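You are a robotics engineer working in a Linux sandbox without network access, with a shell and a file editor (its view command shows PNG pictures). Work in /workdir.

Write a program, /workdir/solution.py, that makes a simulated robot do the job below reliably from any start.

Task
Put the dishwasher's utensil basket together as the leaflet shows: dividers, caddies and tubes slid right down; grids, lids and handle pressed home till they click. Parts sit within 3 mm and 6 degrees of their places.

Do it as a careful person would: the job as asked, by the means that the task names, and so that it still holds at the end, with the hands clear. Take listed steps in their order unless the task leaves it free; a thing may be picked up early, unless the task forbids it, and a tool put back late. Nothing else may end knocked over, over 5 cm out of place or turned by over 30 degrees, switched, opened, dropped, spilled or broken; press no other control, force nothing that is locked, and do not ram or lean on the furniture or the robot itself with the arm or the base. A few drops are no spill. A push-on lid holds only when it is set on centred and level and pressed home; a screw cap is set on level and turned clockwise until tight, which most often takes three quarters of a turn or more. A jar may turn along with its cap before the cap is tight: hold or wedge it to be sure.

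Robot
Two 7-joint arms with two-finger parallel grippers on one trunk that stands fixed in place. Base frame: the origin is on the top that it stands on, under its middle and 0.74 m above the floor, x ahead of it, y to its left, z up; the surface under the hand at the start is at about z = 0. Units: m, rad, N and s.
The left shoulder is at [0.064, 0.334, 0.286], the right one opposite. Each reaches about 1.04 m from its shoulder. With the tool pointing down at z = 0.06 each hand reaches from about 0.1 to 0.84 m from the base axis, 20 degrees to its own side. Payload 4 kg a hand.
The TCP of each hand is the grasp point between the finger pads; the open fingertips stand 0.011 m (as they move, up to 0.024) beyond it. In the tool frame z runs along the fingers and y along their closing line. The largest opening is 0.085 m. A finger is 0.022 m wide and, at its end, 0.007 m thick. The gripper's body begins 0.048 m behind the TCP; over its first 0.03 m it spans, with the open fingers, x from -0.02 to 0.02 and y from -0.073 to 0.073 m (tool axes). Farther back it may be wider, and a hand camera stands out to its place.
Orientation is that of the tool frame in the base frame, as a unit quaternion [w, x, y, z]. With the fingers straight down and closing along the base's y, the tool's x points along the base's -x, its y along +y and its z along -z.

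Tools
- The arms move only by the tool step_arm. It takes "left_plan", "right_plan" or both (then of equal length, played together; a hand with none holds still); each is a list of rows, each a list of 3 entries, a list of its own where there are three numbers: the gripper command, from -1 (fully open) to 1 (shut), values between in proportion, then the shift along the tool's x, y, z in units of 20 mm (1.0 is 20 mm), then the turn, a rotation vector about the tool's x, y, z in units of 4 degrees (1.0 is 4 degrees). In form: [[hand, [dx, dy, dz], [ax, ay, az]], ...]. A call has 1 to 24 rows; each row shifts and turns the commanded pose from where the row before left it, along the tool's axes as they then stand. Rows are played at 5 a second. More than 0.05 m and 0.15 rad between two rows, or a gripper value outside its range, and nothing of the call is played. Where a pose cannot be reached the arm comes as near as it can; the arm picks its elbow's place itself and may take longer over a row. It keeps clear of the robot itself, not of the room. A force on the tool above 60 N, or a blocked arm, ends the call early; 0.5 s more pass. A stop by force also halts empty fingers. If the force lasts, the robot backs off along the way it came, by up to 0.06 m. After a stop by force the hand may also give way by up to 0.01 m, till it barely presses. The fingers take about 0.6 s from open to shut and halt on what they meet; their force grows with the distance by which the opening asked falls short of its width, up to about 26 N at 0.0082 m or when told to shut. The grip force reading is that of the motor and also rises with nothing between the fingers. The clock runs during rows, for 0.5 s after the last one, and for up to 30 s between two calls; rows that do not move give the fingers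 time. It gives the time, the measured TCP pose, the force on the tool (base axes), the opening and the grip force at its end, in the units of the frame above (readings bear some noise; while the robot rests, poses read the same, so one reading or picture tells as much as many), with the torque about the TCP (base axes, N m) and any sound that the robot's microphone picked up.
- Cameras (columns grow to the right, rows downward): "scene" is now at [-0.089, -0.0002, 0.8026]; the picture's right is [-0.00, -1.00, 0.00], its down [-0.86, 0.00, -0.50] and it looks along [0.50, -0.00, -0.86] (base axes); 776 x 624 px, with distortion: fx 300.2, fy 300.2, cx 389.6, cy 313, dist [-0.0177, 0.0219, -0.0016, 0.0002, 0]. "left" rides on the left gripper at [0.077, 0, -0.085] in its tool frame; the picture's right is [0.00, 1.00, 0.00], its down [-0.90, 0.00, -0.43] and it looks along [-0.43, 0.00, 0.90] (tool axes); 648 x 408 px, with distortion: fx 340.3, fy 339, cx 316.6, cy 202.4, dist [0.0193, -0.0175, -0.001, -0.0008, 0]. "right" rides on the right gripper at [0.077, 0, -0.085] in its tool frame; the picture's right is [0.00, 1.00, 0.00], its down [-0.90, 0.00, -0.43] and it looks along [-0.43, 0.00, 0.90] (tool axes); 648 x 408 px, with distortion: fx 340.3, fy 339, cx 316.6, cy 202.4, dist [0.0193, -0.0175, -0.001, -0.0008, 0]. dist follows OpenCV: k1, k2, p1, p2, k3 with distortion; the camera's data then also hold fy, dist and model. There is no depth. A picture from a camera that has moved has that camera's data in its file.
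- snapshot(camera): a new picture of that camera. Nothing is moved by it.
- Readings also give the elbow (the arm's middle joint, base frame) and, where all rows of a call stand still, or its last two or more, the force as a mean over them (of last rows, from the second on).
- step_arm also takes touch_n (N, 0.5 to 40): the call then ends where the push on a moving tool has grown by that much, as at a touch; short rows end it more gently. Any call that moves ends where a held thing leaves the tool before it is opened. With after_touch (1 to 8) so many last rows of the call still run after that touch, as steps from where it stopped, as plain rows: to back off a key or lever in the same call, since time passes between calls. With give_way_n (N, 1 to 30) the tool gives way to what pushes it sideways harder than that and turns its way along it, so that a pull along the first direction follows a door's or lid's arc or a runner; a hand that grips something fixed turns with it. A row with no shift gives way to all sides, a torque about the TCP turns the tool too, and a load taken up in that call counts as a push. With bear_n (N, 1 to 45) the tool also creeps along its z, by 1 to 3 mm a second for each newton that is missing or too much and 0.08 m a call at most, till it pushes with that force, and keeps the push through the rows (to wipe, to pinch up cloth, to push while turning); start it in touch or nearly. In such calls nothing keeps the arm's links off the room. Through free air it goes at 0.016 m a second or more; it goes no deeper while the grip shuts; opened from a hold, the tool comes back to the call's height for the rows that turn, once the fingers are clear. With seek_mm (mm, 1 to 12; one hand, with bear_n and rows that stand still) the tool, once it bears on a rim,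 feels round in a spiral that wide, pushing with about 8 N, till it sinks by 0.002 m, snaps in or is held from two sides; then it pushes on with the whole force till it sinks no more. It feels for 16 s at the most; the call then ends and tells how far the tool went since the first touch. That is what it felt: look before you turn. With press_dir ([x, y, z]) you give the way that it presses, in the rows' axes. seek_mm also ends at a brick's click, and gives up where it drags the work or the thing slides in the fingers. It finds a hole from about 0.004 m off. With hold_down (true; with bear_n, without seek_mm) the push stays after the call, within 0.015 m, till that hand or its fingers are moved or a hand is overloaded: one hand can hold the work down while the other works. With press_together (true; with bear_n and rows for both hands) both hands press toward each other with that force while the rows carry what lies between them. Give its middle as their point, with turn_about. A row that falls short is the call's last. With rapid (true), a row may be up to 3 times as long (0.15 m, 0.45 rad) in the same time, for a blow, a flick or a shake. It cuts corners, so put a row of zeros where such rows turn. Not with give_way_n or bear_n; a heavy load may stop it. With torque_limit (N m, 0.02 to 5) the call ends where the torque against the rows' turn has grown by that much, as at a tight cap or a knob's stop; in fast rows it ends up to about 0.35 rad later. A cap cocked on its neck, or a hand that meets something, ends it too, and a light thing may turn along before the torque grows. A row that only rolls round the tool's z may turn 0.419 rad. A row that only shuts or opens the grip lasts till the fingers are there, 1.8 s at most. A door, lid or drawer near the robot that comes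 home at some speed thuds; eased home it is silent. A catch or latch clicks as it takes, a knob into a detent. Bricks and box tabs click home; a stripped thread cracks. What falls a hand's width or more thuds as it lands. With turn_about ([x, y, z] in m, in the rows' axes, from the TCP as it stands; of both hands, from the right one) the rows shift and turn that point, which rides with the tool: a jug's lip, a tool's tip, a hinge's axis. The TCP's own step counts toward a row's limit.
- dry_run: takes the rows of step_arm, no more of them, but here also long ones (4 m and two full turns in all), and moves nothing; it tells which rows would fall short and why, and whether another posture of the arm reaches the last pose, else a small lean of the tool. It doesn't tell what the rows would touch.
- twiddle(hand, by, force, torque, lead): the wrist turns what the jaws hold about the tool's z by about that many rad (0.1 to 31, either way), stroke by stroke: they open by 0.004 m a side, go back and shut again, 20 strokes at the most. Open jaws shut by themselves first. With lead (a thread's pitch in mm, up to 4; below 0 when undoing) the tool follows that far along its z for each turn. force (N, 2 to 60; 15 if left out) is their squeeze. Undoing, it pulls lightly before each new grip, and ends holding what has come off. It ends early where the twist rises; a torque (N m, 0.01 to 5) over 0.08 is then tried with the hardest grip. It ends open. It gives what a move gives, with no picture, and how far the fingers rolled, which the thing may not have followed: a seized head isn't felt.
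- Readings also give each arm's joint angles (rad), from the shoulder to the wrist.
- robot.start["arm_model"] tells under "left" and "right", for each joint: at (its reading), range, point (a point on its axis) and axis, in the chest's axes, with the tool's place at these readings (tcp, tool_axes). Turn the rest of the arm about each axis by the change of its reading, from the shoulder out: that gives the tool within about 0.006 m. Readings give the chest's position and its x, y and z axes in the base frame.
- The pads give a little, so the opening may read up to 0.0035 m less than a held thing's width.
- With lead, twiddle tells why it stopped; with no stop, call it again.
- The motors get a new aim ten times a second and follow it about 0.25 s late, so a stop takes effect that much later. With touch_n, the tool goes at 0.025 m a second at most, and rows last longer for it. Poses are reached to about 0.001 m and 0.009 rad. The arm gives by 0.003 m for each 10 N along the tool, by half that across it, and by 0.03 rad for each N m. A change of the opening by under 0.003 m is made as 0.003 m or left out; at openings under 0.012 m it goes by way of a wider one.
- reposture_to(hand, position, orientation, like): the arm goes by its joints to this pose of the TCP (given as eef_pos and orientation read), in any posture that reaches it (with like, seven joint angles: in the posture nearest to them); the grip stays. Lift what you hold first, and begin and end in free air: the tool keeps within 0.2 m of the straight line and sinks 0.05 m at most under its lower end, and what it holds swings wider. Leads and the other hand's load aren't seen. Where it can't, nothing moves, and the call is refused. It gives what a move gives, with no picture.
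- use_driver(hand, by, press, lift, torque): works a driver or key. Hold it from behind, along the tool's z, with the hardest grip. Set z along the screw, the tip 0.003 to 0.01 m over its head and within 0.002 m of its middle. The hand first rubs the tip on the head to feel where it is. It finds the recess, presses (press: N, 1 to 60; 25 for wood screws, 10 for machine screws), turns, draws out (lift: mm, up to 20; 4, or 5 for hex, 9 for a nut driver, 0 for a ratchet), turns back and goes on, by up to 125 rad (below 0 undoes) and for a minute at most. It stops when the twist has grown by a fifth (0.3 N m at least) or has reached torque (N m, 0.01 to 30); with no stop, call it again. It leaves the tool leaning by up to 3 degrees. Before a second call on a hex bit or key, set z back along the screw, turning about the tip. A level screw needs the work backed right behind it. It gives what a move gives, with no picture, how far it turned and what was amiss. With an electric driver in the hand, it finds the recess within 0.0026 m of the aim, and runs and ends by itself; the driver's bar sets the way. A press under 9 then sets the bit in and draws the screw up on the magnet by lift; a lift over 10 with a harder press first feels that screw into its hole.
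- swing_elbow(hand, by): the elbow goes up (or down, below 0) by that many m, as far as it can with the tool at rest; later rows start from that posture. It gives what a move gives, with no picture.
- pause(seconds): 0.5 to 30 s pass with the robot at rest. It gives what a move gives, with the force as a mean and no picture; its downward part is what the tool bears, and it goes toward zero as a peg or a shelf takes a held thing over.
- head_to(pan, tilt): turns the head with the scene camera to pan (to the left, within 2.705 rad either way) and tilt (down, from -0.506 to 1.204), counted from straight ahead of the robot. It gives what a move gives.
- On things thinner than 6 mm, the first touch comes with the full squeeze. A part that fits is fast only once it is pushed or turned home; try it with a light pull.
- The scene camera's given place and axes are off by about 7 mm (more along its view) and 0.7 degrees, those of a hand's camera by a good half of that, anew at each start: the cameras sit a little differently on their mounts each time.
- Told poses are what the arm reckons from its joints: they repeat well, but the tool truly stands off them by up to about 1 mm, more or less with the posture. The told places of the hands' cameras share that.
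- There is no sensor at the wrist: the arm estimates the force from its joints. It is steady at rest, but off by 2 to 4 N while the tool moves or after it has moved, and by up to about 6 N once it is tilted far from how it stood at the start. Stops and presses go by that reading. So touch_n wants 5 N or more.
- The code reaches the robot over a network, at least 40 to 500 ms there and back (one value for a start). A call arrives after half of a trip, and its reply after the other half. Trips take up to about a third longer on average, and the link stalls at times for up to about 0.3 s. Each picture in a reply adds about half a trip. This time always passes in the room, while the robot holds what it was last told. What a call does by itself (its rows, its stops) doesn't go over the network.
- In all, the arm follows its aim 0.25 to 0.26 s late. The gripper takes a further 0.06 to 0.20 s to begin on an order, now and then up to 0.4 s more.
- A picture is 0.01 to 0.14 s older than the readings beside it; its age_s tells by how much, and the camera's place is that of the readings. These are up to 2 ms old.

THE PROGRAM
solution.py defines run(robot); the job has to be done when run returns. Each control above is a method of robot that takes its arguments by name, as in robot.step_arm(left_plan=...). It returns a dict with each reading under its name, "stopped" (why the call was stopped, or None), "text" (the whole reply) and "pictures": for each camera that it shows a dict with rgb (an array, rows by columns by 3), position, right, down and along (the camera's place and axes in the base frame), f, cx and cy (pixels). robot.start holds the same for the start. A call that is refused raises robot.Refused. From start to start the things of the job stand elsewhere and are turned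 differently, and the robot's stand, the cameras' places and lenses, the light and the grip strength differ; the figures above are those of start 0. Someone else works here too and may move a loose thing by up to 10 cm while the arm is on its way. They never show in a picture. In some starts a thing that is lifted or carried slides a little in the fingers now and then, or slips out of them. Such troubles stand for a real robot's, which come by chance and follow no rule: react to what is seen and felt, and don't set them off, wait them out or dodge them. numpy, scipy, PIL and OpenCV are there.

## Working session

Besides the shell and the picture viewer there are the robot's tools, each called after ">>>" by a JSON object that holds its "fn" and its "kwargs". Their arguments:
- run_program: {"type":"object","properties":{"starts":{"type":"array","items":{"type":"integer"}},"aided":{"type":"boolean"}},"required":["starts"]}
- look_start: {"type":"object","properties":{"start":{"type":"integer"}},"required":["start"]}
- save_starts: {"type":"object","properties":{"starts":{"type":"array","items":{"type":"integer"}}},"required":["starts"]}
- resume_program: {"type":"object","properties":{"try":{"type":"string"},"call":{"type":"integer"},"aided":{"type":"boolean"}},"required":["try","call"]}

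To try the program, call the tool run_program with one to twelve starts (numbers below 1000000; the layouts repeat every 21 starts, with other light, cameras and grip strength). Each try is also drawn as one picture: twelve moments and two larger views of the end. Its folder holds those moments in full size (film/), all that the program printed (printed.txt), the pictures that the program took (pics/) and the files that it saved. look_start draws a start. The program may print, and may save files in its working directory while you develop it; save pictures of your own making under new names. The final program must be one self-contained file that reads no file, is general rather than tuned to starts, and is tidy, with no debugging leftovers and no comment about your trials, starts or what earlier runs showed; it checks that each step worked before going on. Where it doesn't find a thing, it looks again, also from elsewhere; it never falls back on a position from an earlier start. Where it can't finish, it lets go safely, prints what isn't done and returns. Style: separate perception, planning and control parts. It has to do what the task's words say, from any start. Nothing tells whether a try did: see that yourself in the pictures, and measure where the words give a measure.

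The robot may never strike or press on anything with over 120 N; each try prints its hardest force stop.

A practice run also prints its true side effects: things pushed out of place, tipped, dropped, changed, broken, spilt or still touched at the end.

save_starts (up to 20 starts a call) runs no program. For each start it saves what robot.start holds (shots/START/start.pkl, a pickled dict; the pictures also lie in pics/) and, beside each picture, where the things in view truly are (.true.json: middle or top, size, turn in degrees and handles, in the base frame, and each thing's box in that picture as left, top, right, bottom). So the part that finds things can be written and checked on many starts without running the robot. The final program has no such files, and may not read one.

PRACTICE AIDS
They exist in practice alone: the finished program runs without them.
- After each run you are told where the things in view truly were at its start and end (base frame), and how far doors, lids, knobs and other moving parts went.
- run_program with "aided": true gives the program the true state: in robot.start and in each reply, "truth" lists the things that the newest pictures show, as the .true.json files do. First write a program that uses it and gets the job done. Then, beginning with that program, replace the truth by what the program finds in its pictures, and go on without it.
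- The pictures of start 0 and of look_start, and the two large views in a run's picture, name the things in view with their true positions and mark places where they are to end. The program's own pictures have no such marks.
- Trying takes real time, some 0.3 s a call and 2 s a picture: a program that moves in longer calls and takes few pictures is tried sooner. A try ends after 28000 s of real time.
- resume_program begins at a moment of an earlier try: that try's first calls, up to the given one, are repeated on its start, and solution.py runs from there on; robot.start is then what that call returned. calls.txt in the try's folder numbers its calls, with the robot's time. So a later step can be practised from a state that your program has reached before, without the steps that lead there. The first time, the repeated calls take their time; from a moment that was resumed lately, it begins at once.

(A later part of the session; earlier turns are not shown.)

```bash
cd /workdir/dev; cat src/d_finding.py
```

```text
from c_vision import *  #DEV


# ======================================================================
# Perception: finding things
# ======================================================================

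RESTING = (4 * MM, 4 * MM, 2 * MM, 0.03, 0.03, 0.08)
STANDING = (3 * MM, 3 * MM, 0.3 * MM, 0.0005, 0.0005, 0.02)
HANGING = (1 * MM, 1 * MM, 0.3 * MM, 0.003, 0.003, 0.02)
REGISTERED = (0.3 * MM,) * 3 + (0.001,) * 3
CALIBRATED = (0.6 * MM,) * 3 + (0.002,) * 3
UNCALIBRATED = (5 * MM,) * 3 + (0.006,) * 3
LIKELY, SURE, CLEARLY = 0.45, 0.66, 0.06      # qualities of a fit, and a difference between two
STILL = (1.5 * MM, 1.5 * MM, 0.7 * MM, 0.01, 0.01, 0.03)
LYING = (2 * MM,) * 3 + (0.03,) * 3


def is_upright(body):
    return body.pose[2, 2] > np.cos(4 * DEG) and body.pose[2, 3] < 8 * MM


def spun(body, vector):
    """The body's pose, turned about its middle."""
    return frame(body.middle) @ turn(*vector) @ frame(-body.middle) @ body.pose


def corners_of(box):
    return np.array([[box[i, 0], box[j, 1], box[k, 2]] for i in (0, 1) for j in (0, 1) for k in (0, 1)])


def resting(shape, tilt=np.eye(4)):
    """The shape tilted and set on the table, its middle over the origin."""
    lowest = min(apply(tilt, corners_of(box))[:, 2].min() for box in shape.hull)
    return shift(*-apply(tilt, shape.middle)[:2], -lowest) @ tilt


def silhouette(view, solids):
    """A mask of the pixels that these (pose, boxes) cover."""
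    mask = np.zeros(view.size[::-1], np.uint8)
    for pose, boxes in solids:
        for box in boxes:
            corners = apply(pose, corners_of(box))
            if np.all((corners - view.pose[:3, 3]) @ view.pose[:3, 2] > 0):
                cv2.fillConvexPoly(mask, cv2.convexHull((8 * view.project(corners)).astype(np.int32)), 1, shift=3)
    return mask.astype(np.float32)


def unexplained(view, known):
    """A mask of the pixels that neither the robot nor a known thing covers."""
    solids = [(body.pose, body.shape.bounds[None]) for body in known if body.shape is not TRAY]
    return 1 - silhouette(view, [*solids, *view.blinds])


def overlap(views, body, others):
    """How well the body's silhouette matches the patch of its colour, 0 to 1."""
    both, either = 0.0, 1.0
    around = body.shape.bounds + np.array([[-12 * MM], [12 * MM]])
    for view in views:
        weight = silhouette(view, [(body.pose, [around])]) * unexplained(view, [o for o in others if o is not body])
        mask, likeness = silhouette(view, [(body.pose, body.shape.hull)]), view.likeness(body.shape.colours)
        both += (weight * mask * likeness).sum()
        either += (weight * np.maximum(mask, likeness)).sum()
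    return both / either


def proposals(views, shape, rest, known, area, count):
    """Places in the area (low and high corner) where the pictures have a patch like the shape."""
    step = np.clip(shape.radius / 8, 5 * MM, 15 * MM)
    xs, ys = (np.arange(low, high, step) for low, high in np.transpose(area))
    cells = np.stack(np.meshgrid(xs, ys, 0.0, indexing="ij"), -1)[:, :, 0]
    inside = apply(rest, shape.face_points)
    around = apply(rest, shape.outline + 3 * step * shape.normals[shape.main].sum(1))
    around = around[box_distance(apply(inverse(rest), around * (1, 1, 0) + UP * np.clip(
        around[:, 2:], inside[:, 2].min(), inside[:, 2].max())), shape.bounds[None]) > 2 * step]
    levels = np.unique(np.quantile(inside[:, 2], [0.15, 0.4, 0.65, 0.9]).round(2))
    volume = np.zeros((len(levels), *cells.shape[:2], 2), np.float32)
    for view in views:
        mask = unexplained(view, known)
        likeness = view.likeness(shape.colours) * (view.texture if shape.perforated else 1)
        layers = cv2.GaussianBlur(np.dstack([likeness * mask, mask]), (0, 0), 2)
        for layer, level in zip(volume, levels):
            layer += sample(layers, view.project(cells + UP * level)) * view.covers(cells + UP * level)[..., None]
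    volume = volume[..., 0] / (volume[..., 1] + 0.3)
    points = np.concatenate([inside, around])
    weights = np.r_[np.full(len(inside), 1 / len(inside)), np.full(len(around), -0.7 / len(around))]
    level_of = np.abs(points[:, 2:] - levels).argmin(1)
    half = int(np.hypot(*points.T[:2]).max() / step) + 2
    heat = np.zeros(cells.shape[:2], np.float32)
    for yaw in range(0, 360, 15):
        kernels = np.zeros((len(levels), 2 * half + 1, 2 * half + 1), np.float32)
        offsets = np.round(apply(turn(z=yaw * DEG), points)[:, :2] / step).astype(int) + half
        np.add.at(kernels, (level_of, *offsets.T), weights)
        heat = np.maximum(heat, sum(cv2.filter2D(layer, -1, kernel, borderType=cv2.BORDER_CONSTANT)
                                    for layer, kernel in zip(volume, kernels)))
    for _ in range(count):
        best = np.unravel_index(heat.argmax(), heat.shape)
        if heat[best] < 0.12:
            return
        HEAT[0] = heat[best]  #LOG
        yield cells[best]
        heat[np.linalg.norm(cells - cells[best], axis=2) < 0.6 * shape.radius] = 0


def best_views(views, body, others, count):
    points = body.shape.face_points[thinned(np.arange(len(body.shape.face_points)), 300)]
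    merits = [in_sight(view, body, points, others).mean() / view.pixel_size(body.middle) for view in views]
    return [views[k] for k in np.argsort(merits)[::-1][:count] if merits[k] > 0.25 * max(merits)]


def share_in_sight(views, body, others):
    """How much of what the best of the views could show of the body it does show."""
    points = body.shape.face_points[thinned(np.arange(len(body.shape.face_points)), 300)]
    eyes = [apply(inverse(body.pose), view.pose[:3, 3]) for view in views]
    return max(in_sight(view, body, points, others).sum() / (1 + (~hidden_by(body.shape.bars, eye, points, 0.4 * MM)).sum())
               for view, eye in zip(views, eyes))


def quality(views, body, others=()):
    """How well the pictures bear out the body's edges and colour, 0 to 1."""
    share, count = agreement(views, body, others)
    fills = [sample(view.likeness(body.shape.colours), view.project(places)[None])[0]
             for view in views for places in [face_places(view, body, others)] if len(places)]
    if not fills:
        return 0.0
    return share * count / (count + 15) * min(1.0, np.concatenate(fills).mean() / (0.35 if body.shape is TUBE else 0.6))


def fit_alone(views, body, others, spread, view_spread, reaches=(3, 2, 1.5), about=None):
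    """Fits one body and tells its quality; the cameras give way for this fit only."""
    poses = [view.pose for view in views]
    play = Play(frame(body.middle) if about is None else about, spread)
    fit(views, {body: play}, others, [view_spread] * len(views), reaches=reaches)
    merit = quality(views, body, others)
    for view, pose in zip(views, poses):
        view.pose = pose
    return merit


def locate(views, shape, poses, span, others, spread=RESTING, view_spread=CALIBRATED, keep=4, most_views=4):
    """The body that fits best within `span` of one of the poses, and its quality."""
    probe = Body(shape, poses[0])
    views = best_views(views, probe, others, most_views)
    if not views:
        return probe, 0.0
    step = max(span / 5, 2 * MM)
    shifts = lattice_of(step, span, span, 0)
    scores = search(views, probe, poses, shifts, step, others)
    tried, results = [], []
    for row in np.argsort(-scores.max(1)):
        if len(tried) == keep or any(gap_between(poses[row], pose)[1] < 25 * DEG for pose in tried):
            continue
        tried.append(poses[row])
        body = Body(shape, frame(shifts[scores[row].argmax()]) @ poses[row])
        for fine in (step / 2, step / 4)[:1 + (step > 4 * MM)]:
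            turned = [spun(body, (0, 0, k * min(fine / shape.radius, 5 * DEG))) for k in range(-2, 3)]
            near = lattice_of(fine, 3 * fine, 3 * fine, 0)
            fine_scores = search(views, body, turned, near, fine, others)
            best_turn, best_shift = np.unravel_index(fine_scores.argmax(), fine_scores.shape)
            body.pose = frame(near[best_shift]) @ turned[best_turn]
        results.append((body, fit_alone(views, body, others, spread, view_spread, (4, 3, 2, 1.5))))
    return max(results, key=lambda result: result[1] + overlap(views, result[0], others))


def check_turn(views, body, others, **options):
    """Tries the body at all turns about its own axis, since several of them look much alike."""
    poses = [body.pose @ turn(z=yaw * DEG) for yaw in range(0, 360, 10 if body.shape is TUBE else 90)]
    return locate(views, body.shape, poses, 6 * MM, others, most_views=5, **options)


def stands_free(body, others):
    """Whether the body keeps out of the other things and out from under the leaflet."""
    def clashes(other):
        local = apply(inverse(other.pose), body.middle)
        if other.shape is body.shape is TRAY:
            return np.linalg.norm(local) < TRAY.radius
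        if other.shape is LEAFLET:
            return local[0] > 0 and abs(local[1]) < 0.21
        inside = box_distance(local[None], other.shape.hull)[0] < 0 or np.linalg.norm(local - other.shape.middle) < 12 * MM
        return inside and TRAY not in (body.shape, other.shape)

    return not any(map(clashes, others))


def area_around(point, reach):
    return np.array([point[:2] - reach, point[:2] + reach])


def find(views, shape, known, area, count, tilt=np.eye(4), yaws=range(0, 360, 10), **options):
    """Up to `count` bodies of the shape that rest in the area and are not known yet."""
    rest, found, doubtful = shift(z=2 * MM * (shape is not BASKET)) @ resting(shape, tilt), [], []
    for place in proposals(views, shape, rest, known, area, 4 + 2 * count):
        poses = [frame(place) @ turn(z=yaw * DEG) @ rest for yaw in yaws]
        body, merit = locate(views, shape, poses, max(0.4 * shape.radius, 16 * MM), [*known, *found], **options)
        if merit > 0.7 * LIKELY and shape in (CADDY, TUBE):
            body, merit = check_turn(views, body, [*known, *found], **options)
        LOG.append((shape.name, np.r_[place[:2], HEAT[0]], merit, body))  #LOG
        if merit > SURE and stands_free(body, [*known, *found]):
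            found.append(body)
        elif merit > LIKELY:
            doubtful.append((merit, body))
        if len(found) == count:
            break
    for _, body in sorted(doubtful, key=lambda item: -item[0]):
        if len(found) < count and stands_free(body, [*known, *found]):
            found.append(body)
    return found


def follow(views, body, others, spread):
    """Where a body is now that has stayed about where it was, and the quality of that."""
    others, near = [other for other in others if other is not body], Body(body.shape, body.pose)
    merit = fit_alone(views, near, others, spread, CALIBRATED, (3, 3, 2, 1.5))
    if merit < SURE:
        poses = [spun(body, (0, 0, yaw * DEG)) for yaw in range(-12, 13, 3)]
        farther, farther_merit = locate(views, body.shape, poses, 14 * MM, others, spread)
        if farther_merit > merit + CLEARLY:
            return farther, farther_merit
    return near, merit


def calibrate(views, basket):
    """How a hand's camera really sits on its mount, from views of the basket; None if they disagree."""
    shifts = lattice_of(2 * MM, 18 * MM, 18 * MM, 14 * MM)
    seen = np.concatenate([shifts[search([view], basket, [basket.pose], shifts, 2 * MM)[0].argmax()]
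                           for view in views])
    rows = np.vstack([np.hstack([np.eye(3)[:, :2], -view.pose[:3, :3]]) for view in views])
    weights = np.ones(len(seen))
    for _ in range(6):
        errors = np.linalg.lstsq(rows * weights[:, None], seen * weights, rcond=None)[0]
        weights = 1 / np.hypot(rows @ errors - seen, 1.5 * MM)
    trial = Body(BASKET, shift(*errors[:2]) @ basket.pose)
    for view in views:
        view.pose = view.told @ frame(errors[2:])
    rest = fit(views, {trial: Play(trial.pose, STANDING)}, view_spread=[REGISTERED] * len(views),
               mount_spread=(3 * MM,) * 3 + (0.01,) * 3, reaches=(3, 3, 2, 1.5, 1.5))
    if np.mean([agreement([view], trial)[0] for view in views]) < 0.62:
        return None
    basket.pose = trial.pose
    return frame(errors[2:]) @ rest


def register(views, basket, others):
    """Moves the basket as the first view shows it, and the other cameras till they agree; tells how well they do."""
    shifts = lattice_of(1 * MM, 4 * MM, 4 * MM, 0)
    seen = [shifts[sum(search([view], basket, [basket.pose], shifts, 1 * MM, others, main_only)[0]
                       for main_only in (True, False)).argmax()] for view in views]
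    basket.pose = frame(seen[0]) @ basket.pose
    for view, offset in zip(views, seen):
        view.pose = frame(seen[0] - offset) @ view.pose
    fit(views, {basket: Play(basket.pose, STANDING)}, others, work_spreads(views))
    return agreement(views, basket, others)[0]


def work_spreads(views):
    """How far the working hand's camera and the ones that look on may be off."""
    return [(0.4 * MM,) * 3 + (0.002,) * 3] + [(1 * MM,) * 3 + (0.004,) * 3] * (len(views) - 1)


def turn_basket_right(views, basket):
    """Puts the side with the tubes' channels where the views of the long walls show it."""
    def match(pose):
        offsets = []
        for view in views:
            edges = Edges(view, Body(BASKET, pose), most=4000)
            x, y, z = BASKET.points[edges.index].T
            near_side = y * apply(inverse(pose), view.pose[:3, 3])[1] > 0
            at_channels = (np.abs(np.abs(x) - 52 * MM) < 15 * MM) & (np.abs(y) > 41 * MM) & (z < 62 * MM)
            offsets += list(edges.match(2.0)[near_side & at_channels])
        MATCH.append((np.nan_to_num(np.exp(-np.square(offsets) / 0.8)).mean(), len(offsets)))  #LOG
        return np.nan_to_num(np.exp(-np.square(offsets) / 0.8)).sum() / (len(offsets) + 1)

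    basket.pose = max(basket.pose, basket.pose @ turn(z=np.pi), key=match)


def see_in_hand(views, part, held, others):
    """Finds how the part lies between the pads, where it may have slid or turned; tells the quality."""
    tool = views[0].tool
    part.pose = tool @ held
    poses = [tool @ turn(y=angle * DEG) @ held for angle in range(-16, 17, 2)]
    shifts = lattice_of(1.5 * MM, 12 * MM, 0, 12 * MM) @ tool[:3, :3].T
    scores = sum(search(views, part, poses, shifts, 1.5 * MM, others, main_only) for main_only in (True, False))
    best_pose, best_shift = np.unravel_index(scores.argmax(), scores.shape)
    results, rest = [], [other for other in others if other is not part]
    for pose, doubt in ((part.pose, 0), (frame(shifts[best_shift]) @ poses[best_pose], CLEARLY)):
        trial = Body(part.shape, pose)
        merit = fit_alone(views, trial, rest, in_hand_spread(part), CALIBRATED, (3, 3, 2), tool)
        results.append((merit + agreement(views, trial, rest, True)[0] - doubt, merit, trial.pose))
    _, merit, part.pose = max(results, key=lambda result: result[0])
    return merit


def see_in_seat(views, part, home, others):
    """Finds how the part stands in its seat, where it may not be right down; tells the quality."""
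    results, rest = [], [other for other in others if other is not part]
    for height in np.arange(0, 10, 3) * MM:
        trial = Body(part.shape, shift(z=height) @ home)
        merit = fit_alone(views, trial, rest, (1 * MM, 1 * MM, 1.5 * MM) + (0.02,) * 3, REGISTERED)
        results.append((merit + agreement(views, trial, rest, True)[0], merit, trial.pose))
    _, merit, part.pose = max(results, key=lambda result: result[0])
    return merit


def between_pads(body, held, before):
    """A pose in the tool frame with only what flat pads allow: a slide along them and a turn about their line."""
    motion = held @ inverse(before)
    return held if body.shape is TUBE else frame(motion[:3, 3] * (1, 0, 1)) @ turn(y=rotation_vector(motion)[1]) @ before


def in_hand_spread(part):
    return 3 * MM, 0.6 * MM, 3 * MM, 0.005, 0.05, 0.05 if part.shape is TUBE else 0.007


# ======================================================================
# Perception: parts that have fallen and lie anyhow
# ======================================================================

ADRIFT = (6 * MM,) * 3 + (0.15,) * 3


def skin_of(shape, count=120):
    """Points spread evenly over the shape's convex hull, from its middle, and their normals."""
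    hull = ConvexHull(shape.outline - shape.middle)
    first, second, third = hull.points[hull.simplices].transpose(1, 0, 2)
    areas = np.cumsum(np.linalg.norm(np.cross(second - first, third - first), axis=1))
    ticks = np.arange(count) + 0.5
    facet = np.searchsorted(areas, ticks * areas[-1] / count)
    out, across = np.sqrt(ticks * 0.7549 % 1)[:, None], (ticks * 0.5698 % 1)[:, None]
    points = first[facet] + out * (second - first)[facet] + out * across * (third - second)[facet]
    return points.astype(np.float32), hull.equations[facet, :3].astype(np.float32)


def evidence(view, shape, known):
    """For each pixel, from -1 to 1, how much it speaks for a part of that shape that isn't known yet."""
    likeness = view.likeness(shape.colours) * (view.texture if shape.perforated else 1)
    patch = cv2.morphologyEx(likeness, cv2.MORPH_CLOSE, cv2.getStructuringElement(cv2.MORPH_ELLIPSE, (15, 15)))
    colour = shape.colours[0]
    alike = [body for body in known if body.shape is LEAFLET or colour in body.shape.colours[:1]
             or body.shape.colours[0] == "grey" and colour in ("white", "dark")]
    telling = cv2.erode(unexplained(view, alike), np.ones((7, 7)))
    if colour == "dark":
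        tops = [(body.pose, [block(100, 43, (100, 103))]) for body in alike if "blue" in body.shape.colours]
        telling = np.maximum(telling, silhouette(view, tops) * unexplained(view, []))
        patch *= np.clip(2 - 6 * cv2.GaussianBlur(view.likeness(("yellow", "blue", "teal")), (0, 0), 6), 0, 1)
    return np.clip(3 * patch - 1, 0, 1) * telling - np.clip(1 - 3 * patch, 0, 1) * (0.25 + 0.75 * unexplained(view, known))


class Swarm:
    """Many guesses at a part's pose, which are bettered by how their silhouettes cover its patches."""

    def __init__(self, views, shape, known, area):
        size = int(40000 * np.prod(area[1] - area[0]))
        self.views, self.shape, self.random = views, shape, np.random.default_rng(0)
        self.points, self.normals = skin_of(shape)
        self.maps = [evidence(view, shape, known) for view in views]
        self.middles = self.random.uniform([*area[0], 0], [*area[1], 0.14], (size, 3))
        self.axes = Rotation.random(size, 0).as_matrix()

    def scores(self, middles, axes, blur):
        turned = axes.astype(np.float32).transpose(0, 2, 1)
        points, normals = self.points @ turned, self.normals @ turned
        middles[:, 2] = np.maximum(middles[:, 2], -points[..., 2].min(1))
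        points, total = points + middles[:, None].astype(np.float32), 0.0
        for view, image in zip(self.views, self.maps):
            sight = view.pose[:3, 3].astype(np.float32) - points
            areas = np.maximum((sight * normals).sum(2), 0) / (sight * sight).sum(2) ** 1.5
            image = np.pad(cv2.GaussianBlur(image, (0, 0), blur)[1:-1, 1:-1], 1)
            total = total + (areas * sample(image, view.project(points))).mean(1)
        return total * 4 * 0.33 ** 2 / len(self.views)

    def settle(self, size=100, brood=12, rounds=22):
        """The poses at which the best guesses end up, the best first, and its score."""
        chosen = np.argsort(-self.scores(self.middles, self.axes, 6))[:size]
        middles, axes, rows = self.middles[chosen], self.axes[chosen], np.arange(size)
        for step in np.geomspace(1, 0.07, rounds):
            noise = step * self.random.normal(size=(size, brood, 6)) * (np.arange(brood) > 0)[:, None]
            tried_middles = (middles[:, None] + 12 * MM * noise[..., :3]).reshape(-1, 3)
            turns = Rotation.from_rotvec(0.4 * noise[..., 3:].reshape(-1, 3)).as_matrix()
            tried_axes = turns @ np.repeat(axes, brood, axis=0)
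            scores = self.scores(tried_middles, tried_axes, 2 + 4 * step).reshape(size, brood)
            best = rows * brood + scores.argmax(1)
            middles, axes = tried_middles[best], tried_axes[best]
        order = np.argsort(-scores.max(1))
        return [frame(middles[k], axes[k]) @ frame(-self.shape.middle) for k in order], scores.max()

    def rule_out(self, body):
        for view, image in zip(self.views, self.maps):
            covered = cv2.dilate(silhouette(view, [(body.pose, body.shape.bounds[None])]), np.ones((9, 9)))
            image[(covered > 0) & (image > 0)] = 0


def look_alikes(shape):
    """Turns after which the shape has much the same silhouette."""
    if shape is TUBE:
        upside_down = shift(z=shape.bounds[1, 2]) @ turn(x=np.pi)
        return [way @ turn(z=yaw * DEG) for way in (np.eye(4), upside_down) for yaw in range(0, 360, 45)]
    sides = shape.bounds[1] - shape.bounds[0]
    turns = [axes for axes in Rotation.create_group("O").as_matrix().round()
             if np.abs(np.log(np.abs(axes) @ sides / sides)).max() < 0.25 and (shape is CADDY or axes[:, 0].sum() > 0)]
    return [frame(shape.middle, axes) @ frame(-shape.middle) for axes in turns]


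def distinct(shape, poses):
    """The poses in which the shape fills another space than in any before them."""
    seen = []
    for pose in poses:
        corners = apply(pose, corners_of(shape.bounds))
        if all(np.linalg.norm(corners[:, None] - other, axis=2).min(1).mean() > 0.25 * shape.radius for other in seen):
            seen.append(corners)
            yield pose


def fit_tumbled(views, shape, pose, others):
    """Fits a body whose pose is known only roughly, first by its outline; gives it with its merit."""
    body = Body(shape, pose)
    for step in (3 * MM, 1.5 * MM):
        poses = [spun(body, vector * step / shape.radius) for vector in (np.zeros(3), *np.eye(3), *-np.eye(3))]
        shifts = lattice_of(step, 2 * step, 2 * step, 2 * step)
        scores = search(views, body, poses, shifts, step, others)
        best_pose, best_shift = np.unravel_index(scores.argmax(), scores.shape)
        body.pose = frame(shifts[best_shift]) @ poses[best_pose]
    fit(views, {body: Play(frame(body.middle), ADRIFT)}, others, reaches=(6, 4, 3), main_only=True)
    return body, fit_alone(views, body, others, LYING, CALIBRATED)


def find_tumbled(views, shape, known, area, count):
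    """Up to `count` bodies of the shape that lie in the area and are not known yet."""
    swarm, found = Swarm(views, shape, known, area), []
    for _ in range(count + 3):
        poses, score = swarm.settle()
        others, results = [*known, *found], []
        seeing = best_views(views, Body(shape, poses[0]), others, 4)
        if score < 0.08 or not seeing:
            break
        for pose in islice(distinct(shape, poses), 3):
            results += [fit_tumbled(seeing, shape, pose @ way, others) for way in look_alikes(shape)]
            body, merit = max(results, key=lambda result: result[1] + overlap(seeing, result[0], others))
            if merit > SURE:
                break
        LOG.append((score, poses, results))  #LOG
        note("  tumbled", shape.name, round(score, 2), round(merit, 2), np.round(body.middle, 3), round(np.degrees(np.arccos(body.pose[2, 2]))), off_truth(body))  #LOG
        found += [body] if merit > LIKELY else []
        if len(found) == count:
            break
        swarm.rule_out(body if merit > LIKELY else Body(shape, poses[0]))
    return found
LOG=[];HEAT=[0];MATCH=[];note=off_truth=lambda *a: None  #LOG
```

```bash
cd /workdir/dev; cat src/e_kinematics.py src/f_world.py src/g_routes.py
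```

```text
from d_finding import *  #DEV


# ======================================================================
# Planning: the arms' reach
# ======================================================================

DOWN = turn(y=np.pi)


def euler_zyz(matrix):
    tilt = np.arctan2(np.hypot(matrix[0, 2], matrix[1, 2]), matrix[2, 2])
    first = np.arctan2(matrix[1, 2], matrix[0, 2])
    rest = rotation((0, -tilt, 0)) @ rotation((0, 0, -first)) @ matrix
    last = heading(rest)
    return np.array([first, tilt, last]), np.array([wrap(first + np.pi), -tilt, wrap(last + np.pi)])


class Kinematics:
    """One arm, as a ball shoulder, an elbow and a ball wrist."""

    def __init__(self, model, chest):
        self.at, self.limits = np.array(model["at"]), np.array(model["range"])
        self.points = apply(chest, model["point"])
        self.axes = unit(model["axis"]) @ chest[:3, :3].T
        self.tool = chest @ frame(model["tcp"], squared_up(np.transpose(model["tool_axes"])))
        self.upright, points, axes = self.forward(np.zeros(7))
        self.signs = np.sign(axes.sum(1))
        self.shoulder = np.r_[points[0, :2], points[1, 2]]
        self.upper, self.fore, self.hand = np.diff([*points[1::2, 2], self.upright[2, 3]])

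    def forward(self, joints):
        """The tool's pose, and a point on each joint's axis and its direction."""
        carried, points, axes = np.eye(4), [], []
        for point, axis, angle in zip(self.points, self.axes, joints - self.at):
            points.append(apply(carried, point))
            axes.append(carried[:3, :3] @ axis)
            spin = rotation(axis * angle)
            carried = carried @ frame(point - spin @ point, spin)
        return carried @ self.tool, np.array(points), np.array(axes)

    def postures(self, pose, swivel):
        line = pose[:3, 3] - self.hand * pose[:3, 2] - self.shoulder
        cosine = (line @ line - self.upper ** 2 - self.fore ** 2) / (2 * self.upper * self.fore)
        if not -1 < cosine < np.cos(0.45):
            return
        elbow, bearing = np.arccos(cosine), np.arctan2(line[1], line[0])
        pitch = np.arccos(unit(line)[2]) - np.arctan2(self.fore * np.sin(elbow), self.upper + self.fore * cosine)
        upper = rotation(unit(line) * swivel) @ rotation((0, 0, bearing)) @ rotation((0, pitch, 0))
        shoulder = min(euler_zyz(upper), key=lambda angles: abs(angles[2])) if swivel else (bearing, pitch, 0)
        fore = upper @ rotation((0, elbow, 0))
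        for wrist in euler_zyz(fore.T @ pose[:3, :3] @ self.upright[:3, :3].T):
            yield np.r_[shoulder, elbow, wrist] * self.signs

    def room(self, joints):
        """How far the joints are from their limits, the rolling ones counting for half."""
        return np.min(np.minimum(joints - self.limits[:, 0], self.limits[:, 1] - joints) / (2, 1, 2, 1, 2, 1, 2))

    def solve(self, pose, near=None):
        """Joints for the pose with the elbow up, or None; with `near`, only in that posture."""
        for swivel in (0, 0.3, -0.3):
            for joints in self.postures(pose, swivel):
                like = abs(joints[4]) < 2.0 if near is None else np.abs(joints - near)[4:].max() < 1.2
                if like and self.room(joints) > 0.04:
                    return joints
        return None

    def links(self, joints):
        """The upper arm and forearm as boxes."""
        _, points, axes = self.forward(joints)
        return [(frame(points[k], np.column_stack([axes[k], np.cross(along, axes[k]), along])),
                 block(55, 50, (-45, length / MM + 45))[None])
                for k, length in ((1, self.upper), (3, self.fore))
                for along in [axes[k + 1] * self.signs[k + 1]]]
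from e_kinematics import *  #DEV


# ======================================================================
# Planning: what the leaflet asks for
# ======================================================================

HALF_TURN = turn(z=np.pi)


@dataclass(frozen=True)
class Handling:
    """How one kind of part is held and put in; lengths in its own frame."""
    width: float            # between the pads
    depth: float            # height of the fingertips
    mouth: float            # height above its seat at which it enters
    key: tuple              # the point that has to meet the mouth
    plate: bool = False     # goes into slots; held by its faces
    railed: bool = False    # goes into a channel; only one way round
    clicks: bool = False

    @property
    def turns(self):
        return [np.eye(4)] if self.railed else [np.eye(4), HALF_TURN]


COVER = Handling(6 * MM, 12 * MM, 8 * MM, (0, 0, 0), clicks=True)
HANDLING = {
    DIVIDER: Handling(3 * MM, 64 * MM, 96 * MM, (0, 41.5 * MM, 0), plate=True),
    HANDLE: Handling(10 * MM, 126 * MM, 96 * MM, (0, 41.5 * MM, 0), plate=True, clicks=True),
    CADDY: Handling(56 * MM, 45 * MM, 56 * MM, (-30.7 * MM, 0, 6 * MM), railed=True),
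    TUBE: Handling(24 * MM, 60 * MM, 56 * MM, (-17.7 * MM, 0, 6 * MM), railed=True),
    SPOON_GRID: COVER, FORK_GRID: COVER, LID: COVER,
}


@dataclass(eq=False)
class Seat:
    """A part's place in the basket or, if `on` is given, on the part in that seat."""
    shape: Shape
    pose: np.ndarray
    on: "Seat" = None
    part: Body = None


def leaflet_seats():
    """All seats, in the order of the leaflet's steps."""
    def pair(shape, x, y, z, mirrored=False, yaw=0.0):
        return [Seat(shape, shift(side * x * MM, y * MM, z * MM) @ turn(z=yaw + np.pi * (mirrored and side < 0)))
                for side in (1, -1)]

    caddies = pair(CADDY, 134.7, 0, 0, mirrored=True)
    return [*pair(DIVIDER, 52, 0, 4), *pair(SPOON_GRID, 26, 0, 92), *pair(FORK_GRID, 78, 0, 92), *caddies,
            *(Seat(LID, shift(z=62 * MM), caddy) for caddy in caddies),
            *pair(TUBE, 52, -65.3, 0, yaw=-np.pi / 2), Seat(HANDLE, shift(z=4 * MM))]


class World:
    """What is known to stand on the table."""

    def __init__(self):
        self.seats = leaflet_seats()
        self.basket, self.things = None, []

    @property
    def assembly(self):
        return [self.basket, *(seat.part for seat in self.seats if seat.part in self.things)]

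    def next_seats(self):
        """The empty seats of the first step that isn't done."""
        empty = [seat for seat in self.seats if not seat.part]
        return [seat for seat in empty if seat.shape is empty[0].shape]

    def loose(self, shape):
        return [body for body in self.things if body.shape is shape and body not in self.assembly]

    def missing(self, shape):
        wanted = {LEAFLET: 1, TRAY: 2}.get(shape) or sum(seat.shape is shape and not seat.part for seat in self.seats)
        return wanted - len(self.loose(shape))

    def host(self, seat):
        return seat.on.part if seat.on else self.basket

    def offset(self, seat, part):
        """How far the part's middle stands from its place in the seat, as a twist in the seat's frame."""
        middle = frame(part.shape.middle)
        relative = inverse(self.host(seat).pose @ seat.pose) @ part.pose
        return min((twist_between(middle, relative @ way @ middle) for way in HANDLING[part.shape].turns),
                   key=lambda twist: np.linalg.norm(twist[3:]))

    def sits_in(self, seat, part, height):
        """Whether the part is true to the seat, and no more than that height above it."""
        offset = self.offset(seat, part)
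        return np.linalg.norm(offset[:2]) < 3 * MM and np.linalg.norm(offset[3:]) < 6 * DEG and offset[2] < height

    def fill(self, seat, part):
        """Notes the part as seated; one that has no play becomes a piece of its host."""
        seat.part, host = part, self.host(seat)
        if not HANDLING[seat.shape].railed:
            host.shape = host.shape.joined(seat.shape, seat.pose)
            self.things.remove(part)

    def loosen_dividers(self):
        """Counts the dividers as loose again, since only their weight holds them in."""
        self.basket.shape = BASKET
        for seat in self.seats:
            if seat.part and seat.shape is DIVIDER:
                self.things.append(Body(DIVIDER, self.basket.pose @ seat.pose))
                seat.part = None
            elif seat.part and not seat.on and not HANDLING[seat.shape].railed:
                self.basket.shape = self.basket.shape.joined(seat.shape, seat.pose)

    def put(self, body, pose):
        """Gives a body a new pose; what hangs on the basket goes along with that."""
        motion = pose @ inverse(body.pose)
        for each in self.assembly if body is self.basket else [body]:
            each.pose = motion @ each.pose


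# ======================================================================
# Planning: grips
# ======================================================================

WIDEST = 85 * MM


@dataclass(eq=False)
class Grip:
    """A way to hold a thing, in the thing's frame."""
    pose: np.ndarray        # of the tool
    width: float            # between the pads
    retreat: np.ndarray     # the shift that takes the open fingers well clear of the thing
    cost: float
    seating: bool = False   # whether the part can be put into its seat like this

    @property
    def opening(self):
        return min(self.width + 20 * MM, WIDEST)

    def backed(self, share=1.0):
        return frame(share * self.retreat) @ self.pose


def seating_grips(shape):
    """Grips from above, upright first and then leaning about the closing line."""
    handling, grips = HANDLING[shape], []
    retreat = UP * (shape.bounds[1, 2] - handling.depth + 30 * MM)
    for lean, way in product(np.radians([0, 12, -12, 22, -22, 31, -31, 39, -39]), handling.turns):
        depth = handling.depth + (11 * MM * abs(np.sin(lean)) if handling is COVER else 0)
        pose = way @ shift(z=depth) @ turn(z=-np.pi / 2 * handling.plate) @ turn(y=lean) @ DOWN
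        grips.append(Grip(pose @ shift(z=-fingertip(handling.width)), handling.width, retreat,
                          abs(lean) / (12 * DEG), seating=True))
    return grips


def pinch_sites(shape):
    """Middle, closing line and width wherever two opposite faces fit between the pads."""
    for point, normal in zip(*box_faces(shape.hull, 20 * MM)):
        enter, leave = ray_spans(point, -normal[None], shape.hull)
        widths = leave[(enter < leave) & (leave > 2 * MM) & (leave < WIDEST - 1.5 * MM) & (normal.sum() > 0)]
        for width in np.unique(widths.astype(float).round(5)):
            if box_distance(point - normal[None] * (width + 0.2 * MM), shape.hull)[0] > 0:
                yield point - normal * width / 2, normal, width


def pinches(body, leans=(0, 20, -20, 40, -40)):
    """Grips on the body as it lies, leaning by these degrees from the steepest; the best first."""
    shape, down, grips = body.shape, -body.pose[2, :3], []
    for middle, closing, width in pinch_sites(shape):
        steepest = down - closing * (down @ closing)
        if np.linalg.norm(steepest) < 0.35:
            continue
        lever = np.linalg.norm(np.cross(middle - shape.middle, closing))
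        for lean, side, beyond in product(np.radians(leans), (1, -1), (12 * MM, 1.5 * MM)):
            ahead = rotation(closing * lean) @ unit(steepest)
            axes = np.column_stack([np.cross(side * closing, ahead), side * closing, ahead])
            pose = frame(middle, axes) @ shift(z=beyond - fingertip(width))
            if separation(pose, hand_boxes(width + 2 * MM), np.eye(4), shape.hull) > 0:
                depth = beyond + ((middle - corners_of(shape.bounds)) @ ahead).max()
                cost = (lever / (25 * MM) + np.arccos(np.clip(ahead @ down, -1, 1)) / (20 * DEG)
                        + 1.5 * (beyond < 5 * MM) + 1.5 * (width > WIDEST - 5 * MM))
                grips.append(Grip(pose, width, -ahead * (depth + 30 * MM), cost))
    return sorted(grips, key=lambda grip: grip.cost)
from f_world import *  #DEV


# ======================================================================
# Planning: keeping clear
# ======================================================================

CARRY_HEIGHT = 0.135


class Solid:
    """Boxes at a pose, and the room to leave around them."""

    def __init__(self, pose, boxes, margin=0.0):
        self.pose, self.boxes, self.margin = pose, np.reshape(boxes, (-1, 2, 3)), margin
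        middles = apply(pose, self.boxes.mean(1))
        halves = (self.boxes[:, 1] - self.boxes[:, 0]) / 2 @ np.abs(pose[:3, :3]).T
        self.low, self.high = (middles - halves).min(0), (middles + halves).max(0)

    def gap(self, other):
        return separation(self.pose, self.boxes, other.pose, other.boxes)

    def meets(self, other, extra=0.0):
        margin = self.margin + other.margin + extra
        return max((self.low - other.high).max(), (other.low - self.high).max()) < margin and self.gap(other) < margin


def clear(solids, obstacles, extra=0.0):
    return not any(solid.meets(obstacle, extra) for solid in solids for obstacle in obstacles)


TABLE = Solid(np.eye(4), block(2000, 2000, (-50, 0)), 1 * MM)
MAST = Solid(np.eye(4), block((-130, 70), 45, (0, 850)), 8 * MM)
UNSURVEYED = [Solid(np.eye(4), block(2000, 2000, (0, 170))), Solid(np.eye(4), block((630, 2000), 2000, (0, 270)))]


def hand_solids(arm, tool, opening=None):
    """The hand and what it holds; with an opening given, the empty hand."""
    solids = [Solid(tool, hand_boxes(arm.opening if opening is None else opening))]
    if arm.load and opening is None:
        solids.append(Solid(tool @ arm.held, arm.load.shape.bounds))
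    return solids


def arm_solids(arm, joints, opening=None, margin=0.0):
    solids = [Solid(*link) for link in arm.kinematics.links(joints)]
    solids += hand_solids(arm, arm.kinematics.forward(joints)[0], opening)
    for solid in solids:
        solid.margin = margin
    return solids


def base_solid(arm):
    return Solid(frame(arm.kinematics.shoulder * (1, 1, 0)), block(46, 46, (0, 335)), 10 * MM)


def park_pose(arm):
    side = np.sign(arm.kinematics.shoulder[1])
    return shift(0.27, 0.6 * side, 0.31) @ turn(z=-side * 130 * DEG) @ DOWN


def look_pose(arm, target, azimuth, elevation, distance):
    """The tool's pose that has its camera look at the target from this direction, past the fingers."""
    eye = target + distance * rotation((0, 0, azimuth)) @ rotation((0, -elevation, 0))[:, 0]
    return frame(eye) @ turn(z=azimuth + np.pi) @ turn(y=elevation - 70 * DEG) @ DOWN @ frame(-arm.camera[:3, 3])


def swing_legs(kinematics, start, end):
    """A swing cut into legs in which the tool keeps near the straight line."""
    places = np.array([kinematics.forward(joints)[0][:3, 3] for joints in np.linspace(start, end, 9)])
    straying = np.linalg.norm(places - np.linspace(places[0], places[-1], 9), axis=1).max()
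    if straying < 0.18 and places[:, 2].min() > places[[0, -1], 2].min() - 0.04:
        return [end]
    return swing_legs(kinematics, start, (start + end) / 2) + swing_legs(kinematics, (start + end) / 2, end)


class Space:
    """Where the arms can be and go."""

    def __init__(self, world, arms):
        self.world, self.arms = world, arms
        self.unknown = UNSURVEYED
        self.random = np.random.default_rng(0)

    def other(self, arm):
        return next(other for other in self.arms if other is not arm)

    def thing_solids(self, without=()):
        held = [arm.load for arm in self.arms]
        solids = [Solid(body.pose, body.shape.hull, 2.5 * MM) for body in self.world.things
                  if body not in without and body not in held]
        for leaflet in self.world.loose(LEAFLET):
            behind = frame(leaflet.pose[:3, 3]) @ turn(z=heading(leaflet.pose))
            solids += [Solid(leaflet.pose, block((0, 60), 210, (0, 297)), 6 * MM),
                       Solid(behind, block((190, 900), 2000, (0, 2000)))]
        return solids

    def obstacles(self, arm, without=(), parked=False):
        """All that the arm has to keep clear of; the other arm where it is, or parked."""
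        other = self.other(arm)
        joints = other.kinematics.solve(park_pose(other)) if parked else other.joints
        return [TABLE, MAST, base_solid(other), *arm_solids(other, joints, margin=25 * MM),
                *self.unknown, *self.thing_solids(without)]

    @staticmethod
    def stands_clear(arm, joints, obstacles, opening=None, extra=0.0):
        solids = arm_solids(arm, joints, opening)
        return clear(solids, obstacles, extra) and clear(solids[2:], [base_solid(arm), solids[0]], extra)

    def reachable(self, arm, pose, obstacles):
        joints = arm.kinematics.solve(pose)
        return joints is not None and self.stands_clear(arm, joints, obstacles, extra=8 * MM)

    def effort(self, arm, poses, obstacles, opening=None):
        """How awkward it is for the arm to go through these poses; infinite if it can't."""
        joints, worst = None, 0.0
        for pose in poses:
            joints = arm.kinematics.solve(pose, joints)
            if joints is None or not self.stands_clear(arm, joints, obstacles, opening):
                return np.inf
            tightness = 10 * max(0.0, 0.15 - arm.kinematics.room(joints)) + 4 * max(0.0, 0.9 - abs(joints[3]))
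            worst = max(worst, tightness + 3 * abs(joints[2]))
        return worst

    @staticmethod
    def raised(arm, pose, near=None):
        """The pose moved up till the hand and its load are at carrying height, or as far as it reaches."""
        for rise in np.arange(CARRY_HEIGHT - min(solid.low[2] for solid in hand_solids(arm, pose)), 1 * MM, -10 * MM):
            if arm.kinematics.solve(shift(z=rise) @ pose, near) is not None:
                return shift(z=rise) @ pose
        return pose

    def goes_straight(self, arm, goal):
        obstacles = self.obstacles(arm)
        postures = [arm.kinematics.solve(blend(arm.aim, goal, share), arm.joints) for share in (0.25, 0.5, 0.75, 1)]
        return all(joints is not None and self.stands_clear(arm, joints, obstacles) for joints in postures)

    def route(self, arm, goal):
        """Postures to swing through, the last of them at the goal; None if no way is found."""
        start, end = arm.joints, arm.kinematics.solve(goal)
        obstacles = [copy(obstacle) for obstacle in self.obstacles(arm)]
        for solid, obstacle in product(arm_solids(arm, start), obstacles):
            if solid.meets(obstacle):
                obstacle.margin = solid.gap(obstacle)

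        def is_free(joints):
            way_gone = min(np.abs(joints - start).max(), np.abs(joints - end).max())
            return self.stands_clear(arm, joints, obstacles, extra=min(40 * MM * way_gone - 2 * MM, 10 * MM))

        def joins(first, second):
            count = 2 + int(np.abs(second - first).max() / 0.04)
            return all(map(is_free, self.random.permutation(np.linspace(first, second, count))))

        if end is None or not is_free(end):
            return None
        path = [start, end] if joins(start, end) else self.detour(arm, start, end, is_free, joins)
        return path and [leg for ends in zip(path, path[1:]) for leg in swing_legs(arm.kinematics, *ends)]

    def detour(self, arm, start, end, is_free, joins, count=300):
        """Grows paths from both ends through postures near the direct swing, till they meet."""
        noise = self.random.normal(0, (0.5, 0.3, 0.15, 0.4, 0.3, 0.4, 0.5), (count, 7))
        shares = self.random.uniform(0, 1, (count, 1))
        trees = [[start]], [[end]]
        for via in start + shares * (end - start) + noise * np.linspace(0.2, 1.6, count)[:, None]:
            if arm.kinematics.room(via) < 0.04 or not is_free(via):
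                continue
            nearest = [[tree[0], *sorted(tree[1:], key=lambda path: np.abs(path[-1] - via).max())[:2]] for tree in trees]
            paths = [next(([*path, via] for path in tried if joins(path[-1], via)), None) for tried in nearest]
            if all(paths):
                return paths[0] + paths[1][-2::-1]
            for tree, path in zip(trees, paths):
                tree += [path] if path else []
        return None

    def watch_poses(self, arm, points, lowest):
        """Poses from which this arm's camera sees the points while the other hand works down to `lowest`."""
        worker = self.other(arm)
        blockers = [*self.thing_solids(), Solid(worker.pose, hand_boxes(worker.opening))]
        closing, options = np.arctan2(*worker.pose[1::-1, 1]), []
        for turned, elevation, distance in product(np.radians(range(0, 360, 15)), (32, 42), (0.3, 0.37)):
            pose = look_pose(arm, points.mean(0), closing + turned, elevation * DEG, distance)
            eye = (pose @ arm.camera)[:3, 3]
            hidden = np.any([hidden_by(solid.boxes, apply(inverse(solid.pose), eye),
                                       apply(inverse(solid.pose), points), 1 * MM) for solid in blockers], axis=0)
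            own_side = unit(eye - points.mean(0)) @ unit(arm.kinematics.shoulder - worker.kinematics.shoulder)
            cost = hidden.mean() + 0.4 * np.sin(turned) ** 2 - 0.15 * own_side + elevation / 200 + distance
            if hidden.mean() < 0.7:
                options.append((cost, pose))
        obstacles = self.obstacles(arm)
        for share in (0.5, 1):
            joints = worker.kinematics.solve(blend(worker.pose, lowest, share), worker.joints)
            obstacles += [] if joints is None else arm_solids(worker, joints, margin=25 * MM)
        return (pose for _, pose in sorted(options, key=lambda option: option[0]) if self.reachable(arm, pose, obstacles))

    def open_spots(self, without):
        """Places on the bare table before the robot, those with most room around them first."""
        spots = lattice_of(0.03, 0.15, 0.3, 0) + (0.3, 0, 0)
        others = [*self.thing_solids(without), MAST, *map(base_solid, self.arms),
                  Solid(self.world.basket.pose, block(165, (-80, 50), (0, 100)))]
        room = np.min([box_distance(apply(inverse(solid.pose), spots + UP * height), solid.boxes)
                       for solid in others for height in (3 * MM, 40 * MM)], axis=0)
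        merits = np.minimum(room, 0.1) - 0.25 * np.linalg.norm(spots - (0.3, 0.03, 0), axis=1)
        return spots[np.argsort(-merits)[:4]]
```

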